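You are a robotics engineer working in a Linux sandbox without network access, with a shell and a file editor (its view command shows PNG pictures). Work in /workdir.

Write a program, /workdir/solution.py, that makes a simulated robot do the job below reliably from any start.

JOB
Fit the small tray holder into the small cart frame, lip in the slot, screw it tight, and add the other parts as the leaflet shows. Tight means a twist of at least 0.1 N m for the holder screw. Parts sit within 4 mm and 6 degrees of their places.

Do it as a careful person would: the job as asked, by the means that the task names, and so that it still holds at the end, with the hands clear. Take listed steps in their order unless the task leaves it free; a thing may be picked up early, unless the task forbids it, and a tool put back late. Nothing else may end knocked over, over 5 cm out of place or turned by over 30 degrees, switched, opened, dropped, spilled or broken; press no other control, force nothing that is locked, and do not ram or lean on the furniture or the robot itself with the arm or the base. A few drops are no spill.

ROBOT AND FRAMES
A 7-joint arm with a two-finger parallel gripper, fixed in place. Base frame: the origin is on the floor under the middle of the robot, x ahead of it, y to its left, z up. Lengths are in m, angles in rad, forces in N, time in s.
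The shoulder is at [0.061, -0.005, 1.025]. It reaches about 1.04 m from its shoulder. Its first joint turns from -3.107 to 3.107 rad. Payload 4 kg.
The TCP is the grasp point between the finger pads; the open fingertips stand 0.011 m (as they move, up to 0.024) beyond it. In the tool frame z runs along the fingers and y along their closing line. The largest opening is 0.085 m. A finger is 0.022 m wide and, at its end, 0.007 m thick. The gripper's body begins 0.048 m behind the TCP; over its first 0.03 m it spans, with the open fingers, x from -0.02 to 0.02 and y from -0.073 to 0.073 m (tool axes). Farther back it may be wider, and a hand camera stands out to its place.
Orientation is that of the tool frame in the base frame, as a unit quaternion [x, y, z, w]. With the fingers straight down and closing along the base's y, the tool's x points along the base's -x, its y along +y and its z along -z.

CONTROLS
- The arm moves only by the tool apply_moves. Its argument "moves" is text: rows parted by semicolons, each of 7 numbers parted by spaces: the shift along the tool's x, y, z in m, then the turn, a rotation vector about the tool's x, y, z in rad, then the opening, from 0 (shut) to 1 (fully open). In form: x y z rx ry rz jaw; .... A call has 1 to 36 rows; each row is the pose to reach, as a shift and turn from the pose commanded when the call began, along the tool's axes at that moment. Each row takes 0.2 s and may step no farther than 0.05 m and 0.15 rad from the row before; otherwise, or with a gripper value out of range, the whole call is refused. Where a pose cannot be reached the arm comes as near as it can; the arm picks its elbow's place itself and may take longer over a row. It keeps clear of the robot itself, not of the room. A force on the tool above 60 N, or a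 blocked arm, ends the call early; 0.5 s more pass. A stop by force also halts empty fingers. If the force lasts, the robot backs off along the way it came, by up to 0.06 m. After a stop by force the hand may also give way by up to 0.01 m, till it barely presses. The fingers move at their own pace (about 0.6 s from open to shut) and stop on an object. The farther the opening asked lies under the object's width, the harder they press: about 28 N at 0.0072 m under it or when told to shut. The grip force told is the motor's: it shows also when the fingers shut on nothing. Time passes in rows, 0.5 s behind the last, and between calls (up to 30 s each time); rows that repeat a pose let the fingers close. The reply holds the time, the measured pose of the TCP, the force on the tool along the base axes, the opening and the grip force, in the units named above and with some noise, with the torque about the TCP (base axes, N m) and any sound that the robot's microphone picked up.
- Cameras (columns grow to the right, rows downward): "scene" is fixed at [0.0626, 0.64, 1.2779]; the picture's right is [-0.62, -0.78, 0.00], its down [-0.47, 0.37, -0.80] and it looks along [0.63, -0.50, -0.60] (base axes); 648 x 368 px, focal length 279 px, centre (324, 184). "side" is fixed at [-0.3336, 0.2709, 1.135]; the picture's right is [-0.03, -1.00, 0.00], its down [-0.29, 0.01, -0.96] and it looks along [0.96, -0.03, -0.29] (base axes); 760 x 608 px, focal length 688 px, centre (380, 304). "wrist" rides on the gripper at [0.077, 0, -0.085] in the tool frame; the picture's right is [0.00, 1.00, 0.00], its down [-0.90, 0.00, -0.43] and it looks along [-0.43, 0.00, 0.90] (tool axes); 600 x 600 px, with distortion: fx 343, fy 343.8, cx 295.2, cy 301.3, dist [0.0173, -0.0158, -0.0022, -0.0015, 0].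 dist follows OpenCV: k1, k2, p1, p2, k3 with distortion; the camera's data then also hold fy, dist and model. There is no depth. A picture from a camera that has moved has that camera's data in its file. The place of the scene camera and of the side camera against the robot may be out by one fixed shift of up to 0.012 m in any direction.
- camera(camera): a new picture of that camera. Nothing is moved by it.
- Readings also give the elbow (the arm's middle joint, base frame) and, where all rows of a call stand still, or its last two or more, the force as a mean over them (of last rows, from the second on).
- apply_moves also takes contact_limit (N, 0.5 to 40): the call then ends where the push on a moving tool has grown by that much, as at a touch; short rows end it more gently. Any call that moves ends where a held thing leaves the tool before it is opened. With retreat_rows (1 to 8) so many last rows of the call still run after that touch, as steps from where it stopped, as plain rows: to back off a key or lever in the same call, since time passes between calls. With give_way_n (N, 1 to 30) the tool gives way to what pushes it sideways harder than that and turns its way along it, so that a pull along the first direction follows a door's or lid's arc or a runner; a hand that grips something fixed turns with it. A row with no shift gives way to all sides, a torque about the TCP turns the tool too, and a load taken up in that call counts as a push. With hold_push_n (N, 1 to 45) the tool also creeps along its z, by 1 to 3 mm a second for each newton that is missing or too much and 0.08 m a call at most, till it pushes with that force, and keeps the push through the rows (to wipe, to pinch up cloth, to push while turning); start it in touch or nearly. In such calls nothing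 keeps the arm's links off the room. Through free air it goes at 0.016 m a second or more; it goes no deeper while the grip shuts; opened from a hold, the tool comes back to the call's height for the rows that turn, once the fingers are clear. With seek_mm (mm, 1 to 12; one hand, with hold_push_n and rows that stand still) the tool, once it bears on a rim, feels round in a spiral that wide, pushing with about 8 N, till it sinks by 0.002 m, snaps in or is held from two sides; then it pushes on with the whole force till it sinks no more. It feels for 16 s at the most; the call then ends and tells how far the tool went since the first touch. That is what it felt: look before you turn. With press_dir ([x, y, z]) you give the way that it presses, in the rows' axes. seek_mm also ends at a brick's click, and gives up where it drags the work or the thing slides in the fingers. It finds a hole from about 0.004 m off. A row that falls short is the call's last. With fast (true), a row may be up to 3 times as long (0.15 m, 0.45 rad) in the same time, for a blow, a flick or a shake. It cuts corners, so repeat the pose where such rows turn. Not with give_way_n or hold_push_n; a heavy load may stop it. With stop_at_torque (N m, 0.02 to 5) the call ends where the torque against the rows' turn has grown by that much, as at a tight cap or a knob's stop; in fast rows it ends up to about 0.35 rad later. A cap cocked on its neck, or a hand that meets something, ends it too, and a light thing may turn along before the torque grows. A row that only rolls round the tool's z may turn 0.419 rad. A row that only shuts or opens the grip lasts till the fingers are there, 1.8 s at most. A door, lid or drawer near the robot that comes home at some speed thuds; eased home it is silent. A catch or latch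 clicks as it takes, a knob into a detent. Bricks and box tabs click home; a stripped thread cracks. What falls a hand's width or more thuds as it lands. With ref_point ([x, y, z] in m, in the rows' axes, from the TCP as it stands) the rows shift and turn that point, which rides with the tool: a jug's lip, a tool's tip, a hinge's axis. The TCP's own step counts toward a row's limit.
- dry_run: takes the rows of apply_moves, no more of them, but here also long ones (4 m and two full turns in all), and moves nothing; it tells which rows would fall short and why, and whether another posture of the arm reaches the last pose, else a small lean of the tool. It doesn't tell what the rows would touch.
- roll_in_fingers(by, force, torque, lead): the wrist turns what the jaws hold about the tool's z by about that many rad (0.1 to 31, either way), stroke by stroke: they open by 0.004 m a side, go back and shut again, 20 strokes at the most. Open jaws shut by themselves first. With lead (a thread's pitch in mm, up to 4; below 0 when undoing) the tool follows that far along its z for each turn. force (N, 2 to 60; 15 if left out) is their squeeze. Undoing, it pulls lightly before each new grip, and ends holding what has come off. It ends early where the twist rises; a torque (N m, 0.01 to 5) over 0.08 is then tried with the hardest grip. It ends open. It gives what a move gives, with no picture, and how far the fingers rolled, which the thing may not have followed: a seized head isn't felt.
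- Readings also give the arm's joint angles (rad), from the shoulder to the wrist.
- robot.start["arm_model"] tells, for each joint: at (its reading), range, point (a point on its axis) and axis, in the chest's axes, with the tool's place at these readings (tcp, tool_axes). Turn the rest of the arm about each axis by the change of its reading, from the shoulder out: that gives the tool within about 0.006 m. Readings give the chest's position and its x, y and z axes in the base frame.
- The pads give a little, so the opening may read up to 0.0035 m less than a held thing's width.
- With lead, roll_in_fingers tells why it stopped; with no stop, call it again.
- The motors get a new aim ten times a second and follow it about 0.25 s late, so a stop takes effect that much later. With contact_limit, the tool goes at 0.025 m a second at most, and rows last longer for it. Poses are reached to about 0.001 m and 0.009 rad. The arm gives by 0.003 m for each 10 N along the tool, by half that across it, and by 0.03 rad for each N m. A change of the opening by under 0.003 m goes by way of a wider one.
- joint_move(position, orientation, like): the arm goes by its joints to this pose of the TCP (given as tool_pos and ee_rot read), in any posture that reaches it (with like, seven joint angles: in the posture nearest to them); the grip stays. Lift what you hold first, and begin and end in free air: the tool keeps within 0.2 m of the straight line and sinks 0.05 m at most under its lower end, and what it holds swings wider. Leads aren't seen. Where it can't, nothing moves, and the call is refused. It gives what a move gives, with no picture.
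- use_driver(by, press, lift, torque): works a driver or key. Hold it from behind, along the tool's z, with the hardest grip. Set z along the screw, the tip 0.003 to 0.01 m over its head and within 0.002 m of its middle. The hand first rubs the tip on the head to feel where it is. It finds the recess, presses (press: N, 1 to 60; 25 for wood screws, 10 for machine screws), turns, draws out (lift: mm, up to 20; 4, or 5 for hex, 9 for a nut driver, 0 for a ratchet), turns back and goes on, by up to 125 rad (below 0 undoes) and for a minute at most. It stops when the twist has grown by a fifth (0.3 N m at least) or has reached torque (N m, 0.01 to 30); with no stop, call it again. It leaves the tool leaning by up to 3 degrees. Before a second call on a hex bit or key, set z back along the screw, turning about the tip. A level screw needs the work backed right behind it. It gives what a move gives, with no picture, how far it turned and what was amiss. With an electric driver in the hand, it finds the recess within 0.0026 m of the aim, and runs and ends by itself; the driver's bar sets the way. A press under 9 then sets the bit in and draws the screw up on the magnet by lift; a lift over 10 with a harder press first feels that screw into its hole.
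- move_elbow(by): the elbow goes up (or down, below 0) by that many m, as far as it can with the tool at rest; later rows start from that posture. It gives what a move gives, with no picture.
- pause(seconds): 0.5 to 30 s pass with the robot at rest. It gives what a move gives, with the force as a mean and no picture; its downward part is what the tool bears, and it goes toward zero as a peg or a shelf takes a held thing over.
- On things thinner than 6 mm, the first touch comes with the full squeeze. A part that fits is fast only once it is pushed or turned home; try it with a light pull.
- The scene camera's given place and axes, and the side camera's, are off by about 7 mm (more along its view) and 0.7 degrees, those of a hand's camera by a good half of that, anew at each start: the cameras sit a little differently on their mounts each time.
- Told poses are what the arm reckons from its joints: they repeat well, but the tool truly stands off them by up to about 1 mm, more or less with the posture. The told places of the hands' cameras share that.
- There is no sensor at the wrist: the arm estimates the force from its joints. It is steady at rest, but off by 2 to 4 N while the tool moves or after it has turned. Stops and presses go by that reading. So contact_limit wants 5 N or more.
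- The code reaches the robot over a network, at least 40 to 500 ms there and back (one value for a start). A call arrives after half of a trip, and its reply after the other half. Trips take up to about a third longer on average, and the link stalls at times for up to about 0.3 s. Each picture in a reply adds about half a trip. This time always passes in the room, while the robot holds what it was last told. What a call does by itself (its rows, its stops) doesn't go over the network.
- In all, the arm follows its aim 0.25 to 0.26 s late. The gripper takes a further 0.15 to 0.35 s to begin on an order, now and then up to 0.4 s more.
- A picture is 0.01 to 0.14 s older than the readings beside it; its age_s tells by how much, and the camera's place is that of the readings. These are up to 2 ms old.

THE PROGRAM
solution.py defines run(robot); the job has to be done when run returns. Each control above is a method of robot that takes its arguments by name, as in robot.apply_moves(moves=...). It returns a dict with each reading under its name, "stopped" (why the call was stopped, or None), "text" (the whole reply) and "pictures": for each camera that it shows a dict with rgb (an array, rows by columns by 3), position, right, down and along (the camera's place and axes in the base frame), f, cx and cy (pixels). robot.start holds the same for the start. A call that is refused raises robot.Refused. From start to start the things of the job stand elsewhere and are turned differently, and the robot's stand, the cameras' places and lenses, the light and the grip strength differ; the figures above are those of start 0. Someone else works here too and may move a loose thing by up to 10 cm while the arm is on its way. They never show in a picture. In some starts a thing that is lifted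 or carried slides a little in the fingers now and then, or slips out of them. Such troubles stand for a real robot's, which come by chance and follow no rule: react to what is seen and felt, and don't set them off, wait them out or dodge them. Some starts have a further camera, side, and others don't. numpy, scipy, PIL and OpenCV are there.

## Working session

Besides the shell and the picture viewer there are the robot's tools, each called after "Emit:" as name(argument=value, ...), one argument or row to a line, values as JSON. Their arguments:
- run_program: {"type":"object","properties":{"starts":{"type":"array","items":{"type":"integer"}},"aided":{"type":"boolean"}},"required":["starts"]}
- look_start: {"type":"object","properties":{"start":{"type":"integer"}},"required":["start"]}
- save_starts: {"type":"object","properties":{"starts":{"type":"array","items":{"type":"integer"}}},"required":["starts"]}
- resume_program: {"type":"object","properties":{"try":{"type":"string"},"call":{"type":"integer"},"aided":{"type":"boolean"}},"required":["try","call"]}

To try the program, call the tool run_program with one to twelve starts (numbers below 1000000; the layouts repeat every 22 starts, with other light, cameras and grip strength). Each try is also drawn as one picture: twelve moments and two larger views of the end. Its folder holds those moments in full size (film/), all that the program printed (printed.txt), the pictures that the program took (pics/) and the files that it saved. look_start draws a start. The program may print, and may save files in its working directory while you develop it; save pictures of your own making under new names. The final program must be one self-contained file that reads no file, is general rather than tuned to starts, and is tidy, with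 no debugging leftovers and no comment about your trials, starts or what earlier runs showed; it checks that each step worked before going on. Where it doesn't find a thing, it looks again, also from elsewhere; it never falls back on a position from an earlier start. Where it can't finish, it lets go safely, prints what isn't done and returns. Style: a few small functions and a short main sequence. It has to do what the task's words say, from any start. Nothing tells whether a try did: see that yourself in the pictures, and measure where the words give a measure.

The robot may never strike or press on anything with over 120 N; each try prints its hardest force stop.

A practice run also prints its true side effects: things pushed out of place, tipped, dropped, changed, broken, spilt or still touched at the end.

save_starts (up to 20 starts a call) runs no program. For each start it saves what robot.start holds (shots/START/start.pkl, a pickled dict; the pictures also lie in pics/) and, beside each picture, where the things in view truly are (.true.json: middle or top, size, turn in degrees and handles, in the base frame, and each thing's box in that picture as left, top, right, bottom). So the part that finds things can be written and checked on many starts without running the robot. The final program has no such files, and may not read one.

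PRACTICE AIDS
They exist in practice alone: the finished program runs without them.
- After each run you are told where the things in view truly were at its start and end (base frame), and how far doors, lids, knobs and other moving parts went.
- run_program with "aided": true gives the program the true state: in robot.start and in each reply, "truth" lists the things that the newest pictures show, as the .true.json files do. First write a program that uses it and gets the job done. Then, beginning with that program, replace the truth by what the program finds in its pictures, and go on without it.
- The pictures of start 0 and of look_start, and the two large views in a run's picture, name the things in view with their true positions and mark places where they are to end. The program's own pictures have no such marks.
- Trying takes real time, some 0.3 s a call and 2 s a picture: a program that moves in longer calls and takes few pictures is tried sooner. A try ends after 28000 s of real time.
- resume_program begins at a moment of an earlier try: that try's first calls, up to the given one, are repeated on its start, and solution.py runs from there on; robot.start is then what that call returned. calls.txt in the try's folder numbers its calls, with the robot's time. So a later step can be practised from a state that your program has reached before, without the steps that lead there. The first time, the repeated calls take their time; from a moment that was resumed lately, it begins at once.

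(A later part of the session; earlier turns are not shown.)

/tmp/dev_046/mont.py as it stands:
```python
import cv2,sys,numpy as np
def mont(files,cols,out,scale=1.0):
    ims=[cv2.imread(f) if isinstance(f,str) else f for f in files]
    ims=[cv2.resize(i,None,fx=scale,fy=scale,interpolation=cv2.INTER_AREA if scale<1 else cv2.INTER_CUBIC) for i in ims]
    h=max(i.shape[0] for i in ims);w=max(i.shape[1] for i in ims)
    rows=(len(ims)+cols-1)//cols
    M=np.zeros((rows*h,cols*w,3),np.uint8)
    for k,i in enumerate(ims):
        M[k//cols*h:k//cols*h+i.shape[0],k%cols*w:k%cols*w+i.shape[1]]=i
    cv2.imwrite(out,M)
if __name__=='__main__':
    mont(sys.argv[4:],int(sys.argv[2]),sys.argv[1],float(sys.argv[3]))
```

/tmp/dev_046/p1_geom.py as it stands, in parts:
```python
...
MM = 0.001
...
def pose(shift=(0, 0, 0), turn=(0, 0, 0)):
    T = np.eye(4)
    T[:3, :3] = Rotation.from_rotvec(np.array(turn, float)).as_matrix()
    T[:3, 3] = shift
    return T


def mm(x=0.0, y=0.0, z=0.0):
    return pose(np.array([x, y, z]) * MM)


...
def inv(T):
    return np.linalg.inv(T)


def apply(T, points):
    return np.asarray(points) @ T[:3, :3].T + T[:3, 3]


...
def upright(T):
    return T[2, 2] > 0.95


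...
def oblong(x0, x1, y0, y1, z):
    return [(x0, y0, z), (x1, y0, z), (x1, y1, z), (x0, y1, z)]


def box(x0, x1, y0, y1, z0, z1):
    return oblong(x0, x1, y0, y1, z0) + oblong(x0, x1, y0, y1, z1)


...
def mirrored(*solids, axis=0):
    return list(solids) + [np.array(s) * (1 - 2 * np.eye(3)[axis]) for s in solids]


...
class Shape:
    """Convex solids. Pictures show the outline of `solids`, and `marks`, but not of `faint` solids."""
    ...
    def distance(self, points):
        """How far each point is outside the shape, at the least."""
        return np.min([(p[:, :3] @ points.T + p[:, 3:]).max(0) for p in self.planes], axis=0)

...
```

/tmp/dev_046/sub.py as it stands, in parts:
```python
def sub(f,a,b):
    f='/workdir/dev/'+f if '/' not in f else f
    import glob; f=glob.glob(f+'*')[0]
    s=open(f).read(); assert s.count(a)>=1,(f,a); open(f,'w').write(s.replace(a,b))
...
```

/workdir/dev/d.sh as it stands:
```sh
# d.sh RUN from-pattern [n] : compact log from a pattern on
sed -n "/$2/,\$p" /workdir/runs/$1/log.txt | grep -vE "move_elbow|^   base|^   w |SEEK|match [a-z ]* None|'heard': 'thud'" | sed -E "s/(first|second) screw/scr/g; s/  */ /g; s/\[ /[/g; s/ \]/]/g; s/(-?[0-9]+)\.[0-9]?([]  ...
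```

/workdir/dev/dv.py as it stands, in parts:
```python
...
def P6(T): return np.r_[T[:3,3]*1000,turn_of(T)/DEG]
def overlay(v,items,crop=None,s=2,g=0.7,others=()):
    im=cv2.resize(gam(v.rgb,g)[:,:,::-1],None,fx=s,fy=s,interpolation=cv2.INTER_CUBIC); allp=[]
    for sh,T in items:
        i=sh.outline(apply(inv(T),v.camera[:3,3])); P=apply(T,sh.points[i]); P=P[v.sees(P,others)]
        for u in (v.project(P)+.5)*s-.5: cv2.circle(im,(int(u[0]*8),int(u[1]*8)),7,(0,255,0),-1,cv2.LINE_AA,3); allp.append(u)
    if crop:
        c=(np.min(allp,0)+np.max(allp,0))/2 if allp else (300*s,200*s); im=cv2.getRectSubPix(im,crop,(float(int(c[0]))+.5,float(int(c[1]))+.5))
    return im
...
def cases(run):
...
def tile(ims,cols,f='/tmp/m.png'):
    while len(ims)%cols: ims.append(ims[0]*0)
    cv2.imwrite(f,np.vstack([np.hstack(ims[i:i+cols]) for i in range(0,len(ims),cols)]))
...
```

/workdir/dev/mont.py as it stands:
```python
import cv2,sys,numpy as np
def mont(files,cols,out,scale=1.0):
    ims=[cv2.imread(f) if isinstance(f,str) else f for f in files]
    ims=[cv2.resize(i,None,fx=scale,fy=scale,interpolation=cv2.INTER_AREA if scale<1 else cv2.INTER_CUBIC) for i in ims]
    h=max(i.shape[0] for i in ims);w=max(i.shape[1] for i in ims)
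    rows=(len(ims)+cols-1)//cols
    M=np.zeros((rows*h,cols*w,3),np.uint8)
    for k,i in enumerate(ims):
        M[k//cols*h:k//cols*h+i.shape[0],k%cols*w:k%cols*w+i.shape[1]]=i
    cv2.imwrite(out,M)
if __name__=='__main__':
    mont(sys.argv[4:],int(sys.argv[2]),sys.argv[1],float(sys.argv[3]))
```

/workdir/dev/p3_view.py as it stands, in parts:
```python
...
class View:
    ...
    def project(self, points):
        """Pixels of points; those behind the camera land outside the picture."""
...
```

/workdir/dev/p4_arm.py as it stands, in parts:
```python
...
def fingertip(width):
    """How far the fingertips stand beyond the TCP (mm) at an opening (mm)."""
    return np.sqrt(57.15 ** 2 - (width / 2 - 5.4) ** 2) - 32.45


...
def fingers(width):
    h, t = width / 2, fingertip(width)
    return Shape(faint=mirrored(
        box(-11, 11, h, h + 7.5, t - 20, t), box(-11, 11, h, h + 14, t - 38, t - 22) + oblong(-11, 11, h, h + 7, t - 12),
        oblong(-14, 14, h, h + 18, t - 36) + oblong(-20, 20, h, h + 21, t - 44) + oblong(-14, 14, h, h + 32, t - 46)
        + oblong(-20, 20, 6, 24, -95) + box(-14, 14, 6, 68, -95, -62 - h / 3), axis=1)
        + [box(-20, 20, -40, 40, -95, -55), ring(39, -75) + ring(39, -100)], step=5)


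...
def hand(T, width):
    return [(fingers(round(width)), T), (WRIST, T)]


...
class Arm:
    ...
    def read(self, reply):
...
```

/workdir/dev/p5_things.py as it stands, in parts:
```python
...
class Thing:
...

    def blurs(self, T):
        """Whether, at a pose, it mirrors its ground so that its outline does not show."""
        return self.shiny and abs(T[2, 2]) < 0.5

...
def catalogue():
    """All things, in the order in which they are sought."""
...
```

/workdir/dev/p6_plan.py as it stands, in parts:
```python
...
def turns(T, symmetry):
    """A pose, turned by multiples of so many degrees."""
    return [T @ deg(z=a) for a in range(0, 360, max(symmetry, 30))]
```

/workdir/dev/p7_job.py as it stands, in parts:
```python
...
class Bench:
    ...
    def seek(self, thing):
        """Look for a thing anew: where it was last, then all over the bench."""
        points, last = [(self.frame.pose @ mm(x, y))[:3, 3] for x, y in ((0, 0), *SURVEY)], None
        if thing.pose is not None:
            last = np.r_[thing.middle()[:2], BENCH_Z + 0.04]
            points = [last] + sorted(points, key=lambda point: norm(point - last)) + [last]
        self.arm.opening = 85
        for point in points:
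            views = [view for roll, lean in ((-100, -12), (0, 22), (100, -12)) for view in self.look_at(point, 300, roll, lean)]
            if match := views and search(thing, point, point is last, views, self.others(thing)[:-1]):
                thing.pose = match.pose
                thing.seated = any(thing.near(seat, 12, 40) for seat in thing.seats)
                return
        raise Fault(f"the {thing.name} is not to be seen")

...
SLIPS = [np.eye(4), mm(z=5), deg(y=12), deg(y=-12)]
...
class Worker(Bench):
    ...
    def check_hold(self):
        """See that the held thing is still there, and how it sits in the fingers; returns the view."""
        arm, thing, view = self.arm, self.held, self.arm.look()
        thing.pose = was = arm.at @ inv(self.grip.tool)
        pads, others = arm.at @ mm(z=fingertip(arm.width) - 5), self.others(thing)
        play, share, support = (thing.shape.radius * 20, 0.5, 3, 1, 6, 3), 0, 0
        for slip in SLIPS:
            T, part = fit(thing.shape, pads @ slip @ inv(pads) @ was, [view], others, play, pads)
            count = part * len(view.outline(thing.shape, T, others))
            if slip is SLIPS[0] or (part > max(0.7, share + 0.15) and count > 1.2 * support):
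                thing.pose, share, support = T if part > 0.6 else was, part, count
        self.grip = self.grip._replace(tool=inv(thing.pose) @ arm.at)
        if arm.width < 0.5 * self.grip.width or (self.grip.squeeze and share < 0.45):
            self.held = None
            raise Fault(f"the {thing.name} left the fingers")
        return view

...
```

```bash
cd /workdir; sed -n '/@260 pick/,/@283/p' runs/048_start19/log.txt | cut -c1-260 | head -20; ls runs/048_start19/pics | tail -70 | head -70 | tr '\n' ' '; sed -n '260,268p' runs/048_start19/calls.txt | cut -c1-200; cat dev/crops.py; cat dev/dbg.py
```

```text
  @260 pick second screw [-268.7  150.2    2.6] y-6 t80.5 roll/lean [84.  0. -0.] w 10.6
   @263 confirm second screw 0.48 moved [-10.3 -77.7 255.3 -98.1  98.8 -57.2] [-268.7  150.2    2.6] y-6 t80.5 TRUE d[-0.2  1.9 -0.4] t80
    @265 apply_moves [-254.9  149.6   31.3] [-1.8, 0.1, 1.0] 0.0227 {'stopped': 'stopped in row 17: the force on the tool changed by as much '}
  @266 FAULT something is in the way to the second screw 
   w 23.2 f 1.4
    @276 move_elbow [-217.6  145.3  255.5] [-0.8, -0.4, 1.4] 0.0851 {'out of reach, approached as far as the arm can': 'row 1'}
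   match second screw [-269.   150.3    2.6] y-6 t80.5 0.93/0.36 alt [-238.8  136.8    2.6] y138 t80.5 0.57/0.19 TRUE d[ 0.1  1.7 -0.4] t80
   match second screw [-269.   150.3    2.6] y-6 t80.5 0.93/0.36 alt [-238.8  136.8    2.6] y138 t80.5 0.57/0.19 TRUE d[ 0.1  1.7 -0.4] t80
  @277 SEEK second screw [-269.   150.3    2.6] y-6 t80.5
  @277 pick second screw [-269.   150.3    2.6] y-6 t80.5 roll/lean [84.  0. -0.] w 10.6
   @280 confirm second screw 0.51 moved [-18.2  -1.1   8.7 -80.1  73.6 -67.8] [-269.   150.3    2.6] y-6 t80.5 TRUE d[ 0.1  1.7 -0.4] t80
  @283 FAULT something is in the way to the second screw 
592_wrist.json 592_wrist.png 596_wrist.json 596_wrist.png 599_wrist.json 599_wrist.png 602_wrist.json 602_wrist.png 605_wrist.json 605_wrist.png 612_wrist.json 612_wrist.png 614_wrist.json 614_wrist.png 619_wrist.json 619_wrist.png 624_wrist.json 624_wrist.png 633_wrist.json 633_wrist.png 640_wrist.json 640_wrist.png 642_wrist.json 642_wrist.png 644_wrist.json 644_wrist.png 647_wrist.json 647_wrist.png 654_wrist.json 654_wrist.png 656_wrist.json 656_wrist.png 661_wrist.json 661_wrist.png 665_wrist.json 665_wrist.png 667_wrist.json 667_wrist.png 670_wrist.json 670_wrist.png 673_wrist.json 673_wrist.png 680_wrist.json 680_wrist.png 682_wrist.json 682_wrist.png 687_wrist.json 687_wrist.png 691_wrist.json 691_wrist.png 693_wrist.json 693_wrist.png 696_wrist.json 696_wrist.png 699_wrist.json 699_wrist.png 707_wrist.json 707_wrist.png 709_wrist.json 709_wrist.png 716_wrist.json 716_wrist.png 720_wrist.json 720_wrist.png 728_wrist.json 728_wrist.png 730_wrist.json 730_wrist.png 738_wrist.json 738_wrist.png 260 647.3 s camera
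261 660.9 s apply_moves
262 665.0 s apply_moves
263 665.1 s camera
264 666.2 s apply_moves
265 670.3 s apply_moves
266 671.5 s apply_moves
267 674.4 s apply_moves
268 675.4 s apply_moves
import sys,cv2,numpy as np,glob
sys.path.insert(0,'/workdir/dev')
from util import gam
# run x0 y0 x1 y1 scale cols calls...
run=glob.glob('/workdir/runs/'+sys.argv[1])[0]; x0,y0,x1,y1=map(int,sys.argv[2:6]); s=float(sys.argv[6]); c=int(sys.argv[7]); T=[]
cams=[int(l.split()[0]) for l in open(run+'/calls.txt') if l.split()[-1]=='camera']; P=sorted(glob.glob(run+'/pics/*_wrist.png'),key=lambda f:int(f.split('/')[-1].split('_')[0]))[::-1]; cams=cams[::-1]
for n in sys.argv[8:]:
    im=cv2.resize(gam(cv2.imread(P[cams.index(int(n))]),.7)[y0:y1,x0:x1],None,fx=s,fy=s,interpolation=cv2.INTER_CUBIC if s>1 else cv2.INTER_AREA); cv2.putText(im,n,(4,18),0,.6,(0,255,0),2); T.append(im)
while len(T)%c: T.append(T[0]*0)
cv2.imwrite('/tmp/m.png',np.vstack([np.hstack(T[i:i+c]) for i in range(0,len(T),c)]))


# ---- dev only
import pickle,time,traceback,sys,os
np.set_printoptions(suppress=True,precision=1,linewidth=200)
W=None; LAST={}
def P6(T): return np.r_[T[:3,3]*1000,turn_of(T)/DEG]
def FP(T):
    U=inv(W.frame.pose)@T; return '%s y%.0f t%.1f'%((U[:3,3]*1000).round(1),np.arctan2(U[1,0],U[0,0])/DEG if abs(U[2,2])>.5 else np.arctan2(U[1,2],U[0,2])/DEG,np.arccos(min(1,abs(U[2,2])))/DEG)
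class Spy:
    def __init__(s,r): s.r=r; s.n=0; s.start=r.start; s.Refused=r.Refused
    def __getattr__(s,k):
        def f(**kw):
            try: o=getattr(s.r,k)(**kw)
            except s.Refused as e: print('  @%d REFUSED'%s.n,k,e); FAULTS.append('@%d refused %s'%(s.n,k)); raise
            s.n+=1; LAST.update(o); LAST['n']=s.n
            if k in('roll_in_fingers','use_driver','move_elbow') or o.get('stopped') or 'seek_mm' in kw or any('sound' in q or 'heard' in q for q in o):
                print('    @%d'%s.n,k,(apply(inv(W.frame.pose),o['tool_pos'])*1000).round(1) if 'tool_pos' in o and W.frame.pose is not None else '',o.get('ft_force'),o.get('grip_width'),{q:(v[:150 if k!='apply_moves' or q!='stopped' else 60] if isinstance(v,str) else v) for q,v in o.items() if v is not None and 'in row' not in q and q not in ('text','truth','pictures','elbow','chest axes','chest position','joint angles','ee_rot',"joints allow a turn about the tool's z of",'tool_pos','ft_force','wrist_torque','grip_width','gripper_force','mean force','stops so far','clock')})
            return o
        return f
def truth(th):
    key={'first screw':'r screw','second screw':'r screw','screwdriver':'driver'}.get(th.name,th.name)
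    c=apply(th.pose,th.shape.middle); L=[t for t in LAST.get('truth',[]) if key in t['name']]
    if not L: return ''
    t=min(L,key=lambda t:norm(t['centre']-c)); return 'TRUE d%s t%d'%(((t['centre']-c)@W.frame.pose[:3,:3]*1000).round(1),t['tilt'])
_fit=fit
def fit(*a,**k):
    r=_fit(*a,**k); LAST.setdefault('shares',[]).append(r); return r
def wrap_(cls,name,after=None,before=None):
    f=getattr(cls,name)
    def g(s,*a,**k):
        b=before(s,*a,**k) if before else None
        try: r=None; r=f(s,*a,**k); return r
        finally:
            if after: after(s,b,r,*a,**k)
    setattr(cls,name,g)
wrap_(Bench,'confirm',lambda s,b,r,th,*a,**k:print('   @%d confirm'%LAST['n'],th.name,'%.2f'%LAST['shares'][-1][1],'moved',P6(inv(b)@LAST['shares'][-1][0]),FP(th.pose),truth(th)),lambda s,th,*a,**k:th.pose)
def _h(s,b,r,*a,**k):
    th,g=b; print('   @%d hold'%LAST['n'],th.name,'w%.1f'%s.arm.width,['%.2f'%q[1] for q in LAST['shares']],P6(g.tool@inv(s.grip.tool)),truth(th))
def _hb(s,*a,**k): LAST['shares']=[]; return s.held,s.grip
wrap_(Worker,'check_hold',_h,_hb)
wrap_(Worker,'pick',lambda s,b,r,*a,**k:print('   w %.1f f %.1f'%(s.arm.width,LAST['gripper_force'])),lambda s,th,g,*a,**k:print('  @%d pick'%LAST.get('n',0),th.name,FP(th.pose),'roll/lean',(polar(th.pose@g.tool)[3:]/DEG).round(),'w',g.width))
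wrap_(Worker,'approach',lambda s,b,r,*a,**k:print('  @%d over'%LAST['n'],FP(r[0]),'roll/lean',(polar(r[0]@s.grip.tool)[3:]/DEG).round()) if r else 0)
wrap_(Worker,'release',None,lambda s,goal,*a,**k:print('   release at',FP(s.arm.at@inv(s.grip.tool))))
wrap_(Bench,'seek',lambda s,b,r,th:print('  @%d SEEK'%LAST['n'],th.name,FP(th.pose) if th.pose is not None else None))
def _stop(s,th):
    if len(FAULTS)>=MAXF: raise RuntimeError('dev stop')
wrap_(Bench,'seek',None,_stop)
wrap_(Bench,'take_stock',lambda s,b,r:print(' F',P6(s.frame.pose),'M',P6(s.arm.mount)) if s.frame.pose is not None else 0)
CASES=[]
def case(kind,s,th): CASES.append(dict(kind=kind,n=LAST['n'],name=th.name,mount=s.arm.mount.copy(),at=s.arm.at,width=s.arm.width,poses=[t.pose for t in s.things],truth=LAST.get('truth'),tool=s.grip.tool if s.grip else None))
wrap_(Bench,'confirm',None,lambda s,th,*a,**k:(case('confirm',s,th),CASES[-1].update(n=LAST['n']+1)))
wrap_(Worker,'line_up',lambda s,b,r,goal,base,h:print('   base %.2f'%LAST['shares'][-1][1],P6(inv(goal)@r)[:2]) if base and r is not None else 0)
wrap_(Worker,'check_hold',None,lambda s,*a,**k:(case('hold',s,s.held),CASES[-1].update(n=LAST['n']+1)))
_bm=best_match
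def best_match(th,found,*a):
    found=sorted(found,key=lambda m:-m[1]**2*m[2]); m=_bm(th,found,*a); alt=[r for r in found if not m or norm((r[0]-m[0])[:3,3])>.02]
    if m or alt: print('   match',th.name,FP(m[0])+' %.2f/%.2f'%m[1:] if m else None,'alt %s %.2f/%.2f'%(FP(alt[0][0]),*alt[0][1:3]) if alt else '',truth(NS(name=th.name,shape=th.shape,pose=m[0])) if m and len(a[0])<4 else '')
    return m
from types import SimpleNamespace as NS
_se=search
def search(th,p,f,V,O):
    r=_se(th,p,f,V,O); case('search',W,th); CASES[-1].update(n0=CAMS[-len(V)]-1,point=p,fell=f,seats=th.seats,match=r and tuple(r)); return r
CAMS=[]
wrap_(Arm,'look',lambda s,b,r:CAMS.append(LAST['n']))
_F=Fault.__init__
FAULTS=[]
def _fi(s,*a): _F(s,*a); print('  @%d FAULT'%LAST.get('n',0),*a,(np.round(LAST['joint angles'],2).tolist(),LAST.get('text','')[:300]) if 'reach' in str(a[0]) else ''); FAULTS.append('@%d %s'%(LAST.get('n',0),str(a[0])[:60]))
Fault.__init__=_fi
_steps=steps; _run=run
def steps(w):
    global W; W=w; L=_steps(w)
    if STATE:
        st=pickle.loads(STATE); w.arm.mount[:]=st['mount']; w.arm.opening=min(85,w.arm.width); w.robot.n=st['n']
        for t,d in zip(w.things,st['things']): t.__dict__.update(d)
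        w.__dict__.update(st['extra'])
        L=L[[n for n,_ in L].index(st['step']):]
    def mk(n,f):
        def g():
            print('== %s @%d t=%.0f cpu=%.0f'%(n,w.robot.n,LAST.get('clock',0),time.process_time()))
            pickle.dump(dict(step=n,n=w.robot.n,mount=w.arm.mount,things=[{k:v for k,v in t.__dict__.items() if k in('pose','seated','home','seats')} for t in w.things],extra={}),open('state_%03d.pkl'%w.robot.n,'wb'))
            f()
        return g
    return [(n,mk(n,f)) for n,f in L if not any(k in n for k in SKIP)]
def run(robot):
    import contextlib
    with open('log.txt','w') as f, contextlib.redirect_stdout(f): run2(robot)
    print('END calls',LAST['n'],RESULT or FAULTS)
RESULT=[]
def run2(robot):
    if 'tool_pos' not in robot.start: robot.start.update(robot.pause(seconds=.5))
    try: _run(Spy(robot))
    except Exception: print('\n'.join(l for l in traceback.format_exc().splitlines() if '^' not in l and ' in g' not in l and 'r=None' not in l)[-350:]); FAULTS.append('CRASH')
    pickle.dump(CASES,open('cases.pkl','wb')); print('END calls',LAST['n'],'cpu %.0f'%time.process_time(),FAULTS)
```

```bash
cd /workdir; python dev/crops.py 048_start19 100 100 500 500 1 2 263 280; sed -n 276,286p runs/048_start19/calls.txt; ls runs/048_start19; head -c 1500 runs/048_start19/printed.txt
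```

```text
276 697.5 s move_elbow
277 697.6 s camera
278 710.3 s apply_moves
279 714.4 s apply_moves
280 714.5 s camera
281 715.6 s apply_moves
282 719.6 s apply_moves
283 720.8 s apply_moves
284 723.4 s apply_moves
285 724.6 s apply_moves
286 725.6 s apply_moves
calls.txt
cases.pkl
film
film.png
log.txt
pics
printed.txt
solution.py
state_000.pkl
state_039.pkl
state_080.pkl
state_100.pkl
state_238.pkl
state_287.pkl
state_364.pkl
state_407.pkl
state_447.pkl
state_491.pkl
state_546.pkl
state_564.pkl
END calls 681 ['ainer+', 'older', 'FAIL first screw: the first screw is not to be seen', 'FAIL second screw: ething is in the way to the second screw', 'river+', 'FAIL screwdriver: the screwdriver cannot be put back', 'e cup+', 'nsert+', ' tray+', 'ainer+', ' clip+']
```

View /tmp/m.png

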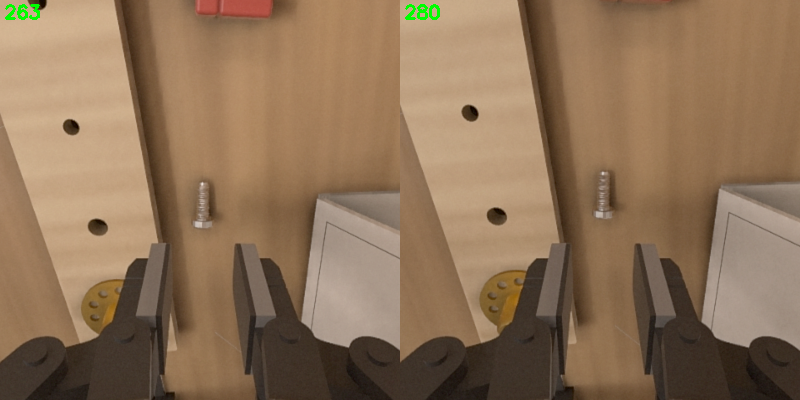

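```bash
cd /workdir; cat dev/dv.py; cat dev/ev.py | head -30; cat dev/sub.py
```

```text
import sys,glob,json,pickle,time; sys.path.insert(0,'/workdir/dev')
from util import load,save,gam
from mont import mont
for _f in sorted(glob.glob('/workdir/dev/p[0-9]*_*.py')): exec(compile(open(_f).read(),_f,'exec'))
np.set_printoptions(suppress=True,precision=2,linewidth=170)
def P6(T): return np.r_[T[:3,3]*1000,turn_of(T)/DEG]
def overlay(v,items,crop=None,s=2,g=0.7,others=()):
    im=cv2.resize(gam(v.rgb,g)[:,:,::-1],None,fx=s,fy=s,interpolation=cv2.INTER_CUBIC); allp=[]
    for sh,T in items:
        i=sh.outline(apply(inv(T),v.camera[:3,3])); P=apply(T,sh.points[i]); P=P[v.sees(P,others)]
        for u in (v.project(P)+.5)*s-.5: cv2.circle(im,(int(u[0]*8),int(u[1]*8)),7,(0,255,0),-1,cv2.LINE_AA,3); allp.append(u)
    if crop:
        c=(np.min(allp,0)+np.max(allp,0))/2 if allp else (300*s,200*s); im=cv2.getRectSubPix(im,crop,(float(int(c[0]))+.5,float(int(c[1]))+.5))
    return im
def edge_report(sh,T,views,minn=12,others=()):
    G={}
    for v in views:
        pts,ac,fo,st=v.edges(sh,T,3,others); px=v.project(apply(T,pts)); miss=((fo-px)*ac).sum(1)
        push=np.stack([((v.project(apply(T,pts+e*1e-5))-px)*ac).sum(1)/1e-2 for e in np.eye(3)],1)
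        for p,a,m,s in zip(pts,push,miss,st):
            t=sh.tangents[norm(sh.points-p).argmin()]
            if abs(t).max()<0.9999 or s<0.04: continue
            k=tuple('*' if abs(t[i])>.5 else '%.1f'%(p[i]*1000) for i in range(3)); G.setdefault(k,[]).append(np.r_[a,m])
    for k in sorted(G):
        A=np.array(G[k])
        if len(A)<minn: continue
        w=np.ones(len(A))
        for _ in range(6):
            H=(A[:,:3].T*w)@A[:,:3]+np.eye(3)*0.01*len(A); x=np.linalg.solve(H,(A[:,:3].T*w)@A[:,3]); w=1/(1+((A[:,3]-A[:,:3]@x)/.5)**2)
        print('   %-22s n=%d'%(','.join(k),len(A)),x.round(1),end='\n')
from truth import *
from types import SimpleNamespace as NS
CAM=np.array([[0,-.903,-.43,.077],[1,0,0,0],[0,-.43,.903,-.085],[0,0,0,1]])
def vload(f,M,w=85):
    v=View(load(f),M); v.tool=v.told@inv(CAM); v.blockers=hand(v.tool,w)[:1]; return v
def wpics(run): return sorted(glob.glob('/workdir/runs/%s/pics/*wrist.png'%run),key=lambda f:int(f.split('/')[-1].split('_')[0]))
def cases(run):
    run=glob.glob('/workdir/runs/'+run)[0]
    cams=[int(l.split()[0]) for l in open(run+'/calls.txt') if l.split()[-1]=='camera'][::-1]; P=wpics(run.split('/')[-1])[::-1]; C=catalogue(); out=[]
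    for c in pickle.load(open(glob.glob(run+'/**/cases.pkl',recursive=True)[0],'rb')):
        c=NS(**c)
        if c.n not in cams or c.kind=='search': continue
        c.file=P[cams.index(c.n)]; c.run=run.split('/')[-1]; i=[t.name for t in C].index(c.name); c.thing=C[i]; c.shape=C[i].shape
        c.T=c.poses[i] if c.kind=='confirm' else c.at@inv(c.tool); c.F=c.poses[0]
        c.others=[(t.shape,T) for t,T in zip(C,c.poses) if T is not None and t is not C[i]]+[(SURROUNDS,c.F)]
        c.view=lambda c=c: View(load(c.file),c.mount.copy(),hand(c.at,c.width)[:1]); out.append(c)
    return out
def tile(ims,cols,f='/tmp/m.png'):
    while len(ims)%cols: ims.append(ims[0]*0)
    cv2.imwrite(f,np.vstack([np.hstack(ims[i:i+cols]) for i in range(0,len(ims),cols)]))
def lab(im,t): im=np.ascontiguousarray(im); cv2.putText(im,t,(3,14),0,.5,(0,255,255),1); return im
def pics(run,ns,M,w=85):
    run=glob.glob('/workdir/runs/'+run)[0].split('/')[-1]
    cams=[int(l.split()[0]) for l in open('/workdir/runs/%s/calls.txt'%run) if l.split()[-1]=='camera'][::-1]; P=wpics(run)[::-1]
    return [vload(P[cams.index(n)],M,w) for n in ns if n in cams]
def state(run,k=1): return pickle.load(open(sorted(glob.glob('/workdir/runs/%s/state_*.pkl'%run))[k],'rb'))
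def world(run,k=-1):
    c=pickle.load(open('/workdir/runs/%s/cases.pkl'%run,'rb'))[k]; C=catalogue()
    for t,T in zip(C,c['poses']): t.pose=T
    return C
def oth(C,t): return [(u.shape,u.pose) for u in C if u is not t and u.pose is not None]+[(SURROUNDS,C[0].pose)]
def hits(bodies,path,C,t,m=1.5): return [u.name[-6:] for u in C if u is not t and u.pose is not None and collides(bodies,path,[(u.shape,u.pose)],m)]
def searches(pat,name='',first=True):
    out=[]
    for run in sorted(glob.glob('/workdir/runs/'+pat)):
        run=run.split('/')[-1]; C=catalogue(); seen=[]
        for c in pickle.load(open('/workdir/runs/%s/cases.pkl'%run,'rb')):
            c=NS(**c)
            if c.kind!='search' or not c.fell or name not in c.name: continue
            i=[t.name for t in C].index(c.name); c.C=catalogue(); c.run=run; c.thing=c.C[i]; c.shape=c.thing.shape; c.F=c.poses[0]
            for t,T in zip(c.C,c.poses): t.pose=T
            c.thing.seats=c.seats; key={'first screw':'r screw','second screw':'r screw','screwdriver':'driver'}.get(c.name,c.name)
            L=[t for t in c.truth or [] if key in t['name']]
            if key=='r screw': o=c.C[21-i]; L=[t for t in L if o.pose is None or norm(t['centre']-o.middle())>.008]
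            c.tr=L[0] if L else None; c.p=np.array(c.tr['centre']) if L else None
            if first and any(n==c.name and (p is None and c.p is None or p is not None and c.p is not None and norm(p-c.p)<.002) for n,p in seen): continue
            seen.append((c.name,c.p)); c.others=oth(c.C,c.thing)[:-1]; c.views=lambda c=c: pics(c.run,range(c.n0+1,c.n+1),c.mount.copy()); c.tag='%s@%d'%(run[1:3]+'_'+run[9:],c.n); out.append(c)
    return out
def spot(v,p,size=(240,200),s=4):
    u=v.project(p); im=cv2.getRectSubPix(gam(v.rgb,.7)[:,:,::-1],(int(size[0]/s),int(size[1]/s)),(float(u[0]),float(u[1]))); return cv2.resize(im,size,interpolation=cv2.INTER_CUBIC)
# ev.py RUNPATTERN [name] [part 0/1]: offline re-run of the first searches
exec(open('/workdir/dev/dv.py').read())
def fp(c,T): U=inv(c.F)@T; return '%s t%d'%((apply(U,c.shape.middle)*1000).round().astype(int),np.arccos(U[2,2].clip(-1,1))/DEG)
L=searches(sys.argv[1],sys.argv[2])
for c in L[int(sys.argv[3])::2]:
    t0=time.time(); m=search(c.thing,c.point,True,c.views(),c.others); d=norm(apply(m.pose,c.shape.middle)-c.p)*1000 if m and c.p is not None else 999
    print(c.tag,c.name[-5:],*(['ok%.0f'%d,'t%d/%d'%(np.arccos(m.pose[2,2].clip(-1,1))/DEG,c.tr['tilt'])] if d<6 else ['MISS',c.tr and ((apply(inv(c.F),c.p)*1000).round().astype(int).tolist(),c.tr['tilt']),m and fp(c,m.pose)]),m and '%.2f/%.2f'%m[1:],'%.0fs'%(time.time()-t0),end='; ' if d<6 else '\n',flush=True)
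def sub(f,a,b):
    f='/workdir/dev/'+f if '/' not in f else f
    import glob; f=glob.glob(f+'*')[0]
    s=open(f).read(); assert s.count(a)>=1,(f,a); open(f,'w').write(s.replace(a,b))
def cut(f,a,z,b):
    import glob; f=glob.glob('/workdir/dev/'+f+'*')[0]
    s=open(f).read(); i=s.index(a); j=s.index(z,i) if z else len(s); open(f,'w').write(s[:i]+b+s[j:])
```

```bash
cd /workdir; cat > /tmp/t.py <<'E'
exec(open('/workdir/dev/dv.py').read())
c=[c for c in cases('048_start19') if c.n==263][0]
print(P6(inv(c.F)@c.at), c.width)
T=c.at@mm(z=40)
print(P6(inv(c.F)@T))
C=catalogue()
for t,U in zip(C,c.poses):
    if U is None: continue
    for sh,V in hand(T,c.width):
        P=apply(inv(U)@V,sh.points); d=t.shape.distance(P); k=d.argmin()
        if d[k]<.03: print(t.name,(d[k]*1000).round(1),sh.points[k]*1000,apply(inv(c.F)@V,sh.points[k])*1000, P6(inv(c.F)@U))
for t in c.truth: print(t['name'],apply(inv(c.F),t['centre'])*1000,t['tilt'])
im=overlay(c.view(),[(t.shape,U) for t,U in zip(C,c.poses) if U is not None],s=1.5); cv2.imwrite('/tmp/m.png',im)
E
python /tmp/t.py
```

```text
[-254.8   148.62   70.7     9.68  179.58   -0.  ] 22.4
[-254.69  148.62   30.7     9.68  179.58   -0.  ]
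block 2.2 [-11.   -18.5   21.92] [-245.68  129.04    8.8 ] [-274.19  100.92    0.      0.      0.     -0.11]
strainer 25.0 [-11.   -25.    -0.24] [-246.44  122.58   30.97] [-206.72  101.5     7.      0.      0.     88.83]
second screw 5.9 [-2.75 11.   24.42] [-250.71  159.25    6.28] [-268.68  150.21    2.63    4.22   80.42   -4.99]
small tray holder [ 1.87 -0.12 76.  ] 0
grease cup [234.86 -71.15  15.  ] 0
foil insert [ 444.85 -131.18   16.  ] 0
small drip tray [344.9  141.83  23.  ] 0
drain strainer [-207.11  102.92   21.  ] 0
holder screw [-71.14 -95.1   91.  ] 81
holder screw [-258.1   150.92    4.  ] 80
hose clip [-349.1   165.94    9.  ] 90
cross screwdriver [-444.12   51.95   15.  ] 0
grease catcher leaflet [-40.08 285.89 133.  ] 0
```

View /tmp/m.png

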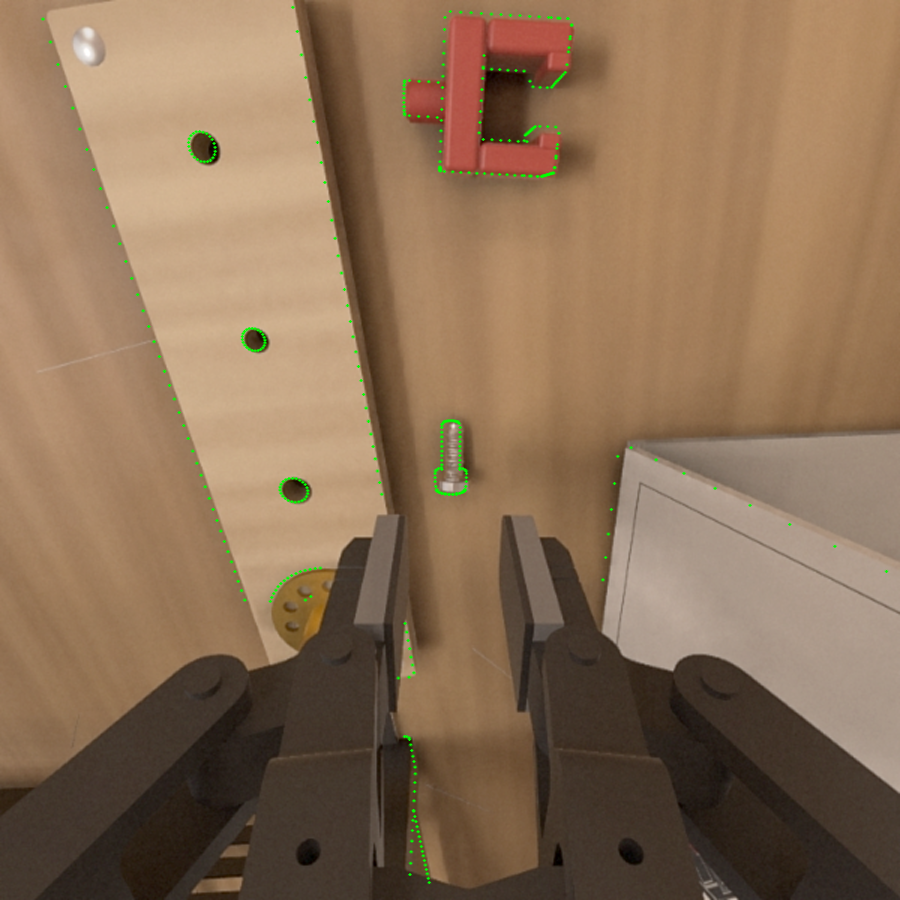

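```bash
cd /workdir; cat > /tmp/t.py <<'E'
exec(open('/workdir/dev/dv.py').read())
ims=[]
CS=cases('048_start19')
for c in [[c for c in CS if c.n==263][0],[c for c in CS if c.width>80 and c.kind=='confirm'][0]]:
    h=c.width/2;t=fingertip(c.width); v=c.view()
    S=Shape(mirrored(box(-11,11,h,h+7,t-37.5,t), oblong(-7,7,h+7,h+12,t-6.5)+oblong(-7,7,h+7,h+14,t-22),axis=1),step=1)
    v.blockers=[]
    im=overlay(v,[(S,c.at)],s=5); u=v.project(apply(c.at,np.array([5,-h-8,t-18])*MM))*5
    ims.append(cv2.getRectSubPix(im,(450,600),(float(u[0]),float(u[1]))))
tile(ims,2)
E
python /tmp/t.py
```

```text
(no output)
```

View /tmp/m.png

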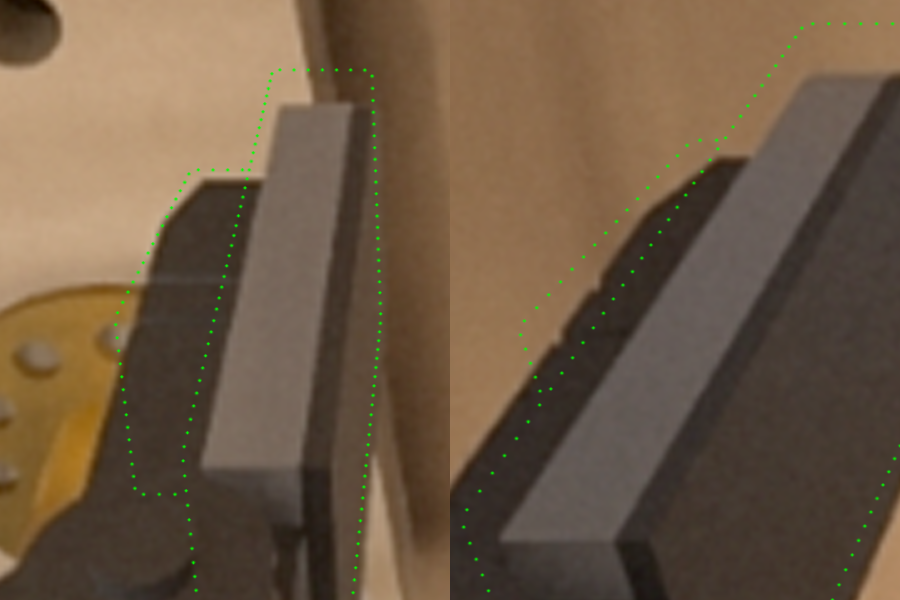

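```bash
cd /workdir; cat > /tmp/e.py <<'E'
exec(open('/workdir/dev/sub.py').read())
sub('p4',"oblong(-11, 11, h, h + 7, t - 12)","oblong(-7, 7, h, h + 12, t - 6)")
sub('p5','''    def blurs(self, T):''','''    def spun(self, T):
        """Of the poses that look like a given one, that which keeps its last heading, or lies the way its holds are drawn."""
        def likeness(U):
            if upright(U) and self.pose is not None:
                return U[:3, 0] @ self.pose[:3, 0]
            return max(R[2, :3] @ U[2, :3] for R in [*self.rests, *self.falls])

        return max(turns(T, self.symmetry), key=likeness)

    def blurs(self, T):''')
sub('p7',"thing.pose = match.pose\n","thing.pose = thing.spun(match.pose)\n")
sub('p7',"for slip in SLIPS:","for slip in [] if thing.blurs(was) else SLIPS:")
E
python /tmp/e.py
echo == 16; sh dev/d.sh 048_start16 "DROP .*screw" 175 | grep -v "^ release" | head -50
```

```text
== 16
 @51 DROP scr [-347 99 121] y-0 t0.0
 @51 FAULT the held thing left the tool 
 @52 FAULT the scr left the fingers 
 @52 hold scr w0 [0.00, 0.00, 0.00, 0.00] [-0 0 0 -0 -0 0] TRUE d[9 13 -114] t80
 match scr [-342 100 16] y63 t80 0.87/0.21 alt [-333 119 18] y-43 t2 0.73/0.17 TRUE d[-0 1 -0] t80
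 match scr [-342 100 16] y63 t80 0.87/0.21 alt [-333 119 18] y-43 t2 0.73/0.17 TRUE d[-0 1 -0] t80
 @61 pick scr [-342 100 16] y63 t80 [-51 0 45] w 11.57995577418136
 @66 confirm scr 0.73 [-342 100 16] y63 t80 TRUE d[-0 1 -0] t80
 @69 FAULT the fingers missed the scr 
 match scr [-341 103 10] y85 t76 0.87/0.30 alt [-329 119 4] y1 t25 0.66/0.30 TRUE d[-0 -1 4] t81
 @80 FAULT the hand cannot get at the scr 
== fit the holder @80 t=188 cpu=40
 @80 pick tray holder [-290 -86 0] y0 t0 [53 -0 8] w 26
 @83 confirm tray holder 0.18 [-290 -86 0] y0 t0 TRUE d[24 56 0] t0
 @83 FAULT the tray holder is not where it was 
 match tray holder [-265 -30 0] y1 t0 0.88/0.43 alt [-265 -57 0] y0 t0 0.24/0.34 TRUE d[-0 0 0] t0
 match tray holder [-265 -30 0] y1 t0 0.88/0.43 alt [-265 -57 0] y0 t0 0.24/0.34 TRUE d[-0 0 0] t0
 @91 pick tray holder [-265 -30 0] y1 t0 [58 0 16] w 26
 @95 confirm tray holder 0.91 [-264 -29 0] y1 t0 TRUE d[-1 -0 0] t0
 @103 DROP tray holder [-265 -85 121] y1 t0.0
 @103 FAULT the held thing left the tool 
 @104 FAULT the tray holder left the fingers 
 @104 hold tray holder w0 [0.26, 0.20, 0.18, 0.20] [0 -0 0 -0 0 0] TRUE d[1 3 -121] t0
 match tray holder [-263 -81 0] y0 t0 0.89/0.54 TRUE d[-0 -0 0] t0
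 match tray holder [-263 -81 0] y0 t0 0.89/0.54 TRUE d[-0 -0 0] t0
 @113 pick tray holder [-263 -81 0] y0 t0 [55 0 8] w 26
 @116 confirm tray holder 0.91 [-262 -81 0] y0 t0 TRUE d[-1 -0 0] t0
 @124 hold tray holder w26 [0.66, 0.92, 0.47, 0.49] [0 1 -6 1 -0 -0] TRUE d[-0 0 0] t1
 @124 over [-0 0 47] y0 t0 [77 1 9]
 @126 hold tray holder w26 [0.95, 0.95, 0.50, 0.41] [-0 0 -0 -0 0 0] TRUE d[-1 -0 -0] t0
 @131 confirm tray holder 0.89 [-0 -0 47] y0 t0 TRUE d[-1 0 0] t0
== put in the scr @132 t=306 cpu=48
 @132 FAULT the hand cannot get at the scr 
 match scr [-51 123 22] y-46 t0 0.97/0.16 alt [-49 122 0] y135 t0 0.97/0.16 TRUE d[-290 -10 7] t81
 match scr [-51 123 22] y-46 t0 0.97/0.16 alt [-49 122 0] y135 t0 0.97/0.16 TRUE d[-290 -10 7] t81
 @140 FAULT the hand cannot get at the scr 
 match scr [-49 122 0] y135 t0 1.00/0.19 alt [-51 123 22] y-46 t0 0.97/0.19 TRUE d[-292 -9 7] t81
 match scr [-49 122 0] y135 t0 1.00/0.19 alt [-51 123 22] y-46 t0 0.97/0.19 TRUE d[-292 -9 7] t81
 @149 FAULT the hand cannot get at the scr 
== put in the scr @149 t=399 cpu=140
== tighten the screws @149 t=399 cpu=140
 @149 pick screwdriver [-448 32 4] y-85 t86 [-47 0 60] w 33
 @153 confirm screwdriver 0.93 [-447 30 4] y-85 t86 TRUE d[-0 1 4] t0
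 @159 apply_moves [-226 -289 330] [0.3, 0.3, -0] 0.0499 {heard: thud, thud, thud}
 @161 DROP screwdriver [-241 -127 311] y-85 t86.6
 @161 FAULT the held thing left the tool 
 @162 FAULT the screwdriver left the fingers 
 @162 hold screwdriver w0 [0.24, 0.21, 0.28, 0.19] [0 0 0 -0 -0 0] 
 @257 FAULT the screwdriver is not to be seen 
== put the screwdriver back @257 t=706 cpu=155
```

```bash
cd /workdir; sed -n 1,30p runs/048_start16/log.txt | cut -c1-170 | grep -v elbow; cat dev/mk2.sh; cat dev/mock.py
```

```text
== find the parts @0 t=0 cpu=1
   match leaflet [-68.2 175.1   0. ] y-3 t0.0 0.84/0.13 alt [-66.1 155.2   0. ] y2 t0.0 0.18/0.12 
   match tray holder [-290.7  -86.8    0. ] y0 t0.0 0.87/0.48  
   match drip tray [268.6 110.4  -0. ] y75 t0.0 0.96/0.53 alt [263.   89.8   0. ] y75 t0.0 0.50/0.41 
   match grease cup [ 280.1 -129.     0. ] y152 t0.0 1.00/0.64 alt [ 452.5 -121.1    0. ] y0 t0.0 0.36/0.49 
   match foil insert [ 449.2 -122.6    0. ] y0 t0.0 0.96/0.55  
   match screwdriver [-447.9   32.7    4.7] y-85 t86.7 0.90/0.43 alt [-419.6 -170.4    4.7] y94 t86.7 0.31/0.43 
   match strainer [ -98.4 -172.     0. ] y3 t0.0 0.97/0.48  
   match hose clip [-155.8   17.    -0. ] y21 t0.0 0.95/0.47 alt [-141.     0.3    8.7] y116 t90.0 0.45/0.33 
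   match first screw [-49.4 122.2   0. ] y-1 t0.0 0.90/0.33 alt [-81.   42.6   0. ] y-1 t0.0 0.83/0.34 
   match second screw [-81.   42.6   0. ] y-1 t0.0 0.83/0.34  
 F [ 581.6 -307.8  740.    -0.    -0.  -135. ] M [-4.8  5.2  1.   0.1 -0.2  0.2]
== clear the frame @39 t=67 cpu=25
  @39 pick second screw [-81.   42.6   0. ] y-1 t0.0 roll/lean [39.  0. 40.] w 10.6
   @43 confirm second screw 0.85 moved [ 1.  -0.6  0.   0.   0.  -0.2] [-80.  42.   0.] y-2 t0.0 TRUE d[-0.8  0.8  0. ] t0
   w 10.3 f 36.6
  @51 DROP second screw [-347.3   99.   121.9] y-0 t0.0
  @51 FAULT the held thing left the tool 
  @52 FAULT the second screw left the fingers 
   @52 hold second screw w0.0 ['0.00', '0.00', '0.00', '0.00'] [-0.  0.  0. -0. -0.  0.] TRUE d[   9.1   13.  -114.9] t80
   match second screw [-342.6  100.5   16.6] y63 t80.5 0.87/0.21 alt [-333.1  119.2   18.5] y-43 t2.7 0.73/0.17 TRUE d[-0.6  1.8 -0.4] t80
   match second screw [-342.6  100.5   16.6] y63 t80.5 0.87/0.21 alt [-333.1  119.2   18.5] y-43 t2.7 0.73/0.17 TRUE d[-0.6  1.8 -0.4] t80
  @61 SEEK second screw [-342.6  100.5   16.6] y63 t80.5
  @61 pick second screw [-342.6  100.5   16.6] y63 t80.5 roll/lean [-51.   0.  45.] w 11.57995577418136
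   @66 confirm second screw 0.73 moved [  1.6   0.   21.  -65.1  84.  -50.8] [-342.6  100.5   16.6] y63 t80.5 TRUE d[-0.6  1.8 -0.4] t80
  @69 FAULT the fingers missed the second screw 
   w 0.0 f 26.5
   match second screw None alt [-340.5  101.3   16.6] y87 t80.5 0.83/0.17 
export OMP_NUM_THREADS=1 OPENBLAS_NUM_THREADS=1; cd /workdir
python dev/mock.py $1 $2 $(seq 0 2 21) > /tmp/o1 2>&1 & python dev/mock.py $1 $2 $(seq 1 2 21) > /tmp/o2 2>&1; wait; cat /tmp/o1 /tmp/o2 | grep -v "^[0-9]* [0-9]*s ok *$" | cut -c1-220 | head -${3:-14}
# kinematic mock: python dev/mock.py [v] [seed=N] layouts...   (runs the built solution.py with perfect perception)
import sys,os,io,contextlib; sys.path.insert(0,'/workdir/dev'); os.makedirs('/tmp/mock',exist_ok=True); os.chdir('/workdir')
_a=open('/workdir/dev/offplan.py').read().split("if __name__")[0]; exec(_a); _P6=P6
exec(compile(open('/workdir/solution.py').read(),'solution.py','exec')); os.chdir('/tmp/mock')
class Fake:
    class Refused(Exception): pass
    def __init__(s): s.T=pose((.48,-.1,1.08))@facing(0); s.w=85; s.obj=None; s.t=0; s.bad=[]; s.start=s.rep()
    def rep(s,**k): return dict(tool_pos=s.T[:3,3].copy(),ee_rot=Rotation.from_matrix(s.T[:3,:3]).as_quat(),grip_width=s.w*MM,gripper_force=0,clock=s.t,**{'joint angles':[0]*6+[polar(s.T)[3]]},**k)
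    def apply_moves(s,moves,**k):
        R=np.array([r.split() for r in moves.split(';')],float); assert len(R)<=36; P=[s.T]+[s.T@pose(r[:3],r[3:6]) for r in R]
        for A,B in zip(P,P[1:]): assert close(A,B,50,.15/DEG),'row too long'
        if not reachable(P[-1]) and P[-1][2,3]<1.06: s.bad.append('reach@%d'%LAST.get('n',0))
        if W.frame.pose is not None and collides(hand(np.eye(4),s.w),[mm(z=4)@T for T in P],W.others(W.held or s.th),-.5) and len(R)!=9: s.bad.append('hit@%d'%LAST.get('n',0))
        s.T=P[-1]; s.w=R[-1,6]*85; s.t+=.2*len(R)+.7
        if s.w<1 or abs(s.w-72)<.01: s.w=s.obj
        return s.rep(**({'heard':'snap'} if len(R)==9 and W.held is W.clip else {}))
    def camera(s,camera):
        C=s.T@CAM; return s.rep(pictures={'wrist':dict(rgb=np.zeros((600,600,3),np.uint8),right=C[:3,0],down=C[:3,1],along=C[:3,2],position=C[:3,3],f=343,cx=300,cy=300)})
    def roll_in_fingers(s,**k): return s.rep(stopped='twist')
    use_driver=roll_in_fingers
    def pause(s,**k): return s.rep()
def fit(shape,T,*a,**k): LAST.setdefault('shares',[]).append((T,.9)); return T,.9
_pick=Worker.pick
def pick(s,th,g,*a): R.obj=18 if g.width==31 else g.width; R.th=th; return _pick(s,th,g,*a)
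Worker.pick=pick
def seek(s,th):
    if th.pose[2,2]>.8 and not th.seated: th.pose=pose((*th.pose[:2,3],BENCH_Z))@deg(z=np.arctan2(th.pose[1,0],th.pose[0,0])/DEG)
    elif -.55<th.pose[2,2]<-.45: th.pose=pose((*th.middle()[:2],BENCH_Z))@deg(z=np.arctan2(th.pose[1,2],th.pose[0,2])/DEG)@[*th.rests,*th.falls][1]
Bench.seek=seek
def shake(C,rng,fall):
    for t in rng.permutation(C[3:])[:3]:
        for _ in range(99):
            a=rng.uniform(0,6.3); T=pose(rng.uniform(.04,.1)*np.array([np.cos(a),np.sin(a),0]))@t.pose
            if fall: T=pose((*apply(T,t.shape.middle)[:2],BENCH_Z))@deg(z=rng.uniform(0,360))@[*t.rests,*t.falls][rng.integers(len(t.rests)+len(t.falls))]
            if not collides([(t.shape,np.eye(4))],[T,mm(z=1)@T],oth(C,t),5): t.pose=T; break
A=dict(x.split('=') for x in sys.argv[1:] if '=' in x)
for s in [int(x) for x in sys.argv[1:] if x.isdigit()]:
    os.chdir('/workdir'); F,C=scene(s); os.chdir('/tmp/mock'); R=Fake(); R.th=None; FAULTS.clear(); t0=time.time()
    if C[7].pose is None: C[7].pose=F@mm(-450,30)@deg(z=-70)@C[7].rests[0]
    for k,t in enumerate(C):
        if t.pose is None: t.pose=F@mm(-160,200)
    if 'seed' in A: shake(C,np.random.default_rng(int(A['seed'])*100+s),'fall' in sys.argv)
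    def stock(w):
        for t,u in zip(w.things,C): t.pose=u.pose
    Bench.take_stock=stock; o=io.StringIO()
    with contextlib.redirect_stdout(o): run2(R)
    o=o.getvalue(); open('/tmp/mock/log%d'%s,'w').write(o); st=[l[:60] for l in o.splitlines() if l.startswith('Stopped')]
    bad=[t for t in C if st and t.name in st[0].split('.')[0]]
    print(s,'%.0fs'%(time.time()-t0),st or 'ok',FAULTS[:1] or '',R.bad[:4] or '',*[FP(t.pose) for t in bad],o[-500:] if 'CRASH' in FAULTS else '',flush=True)
```

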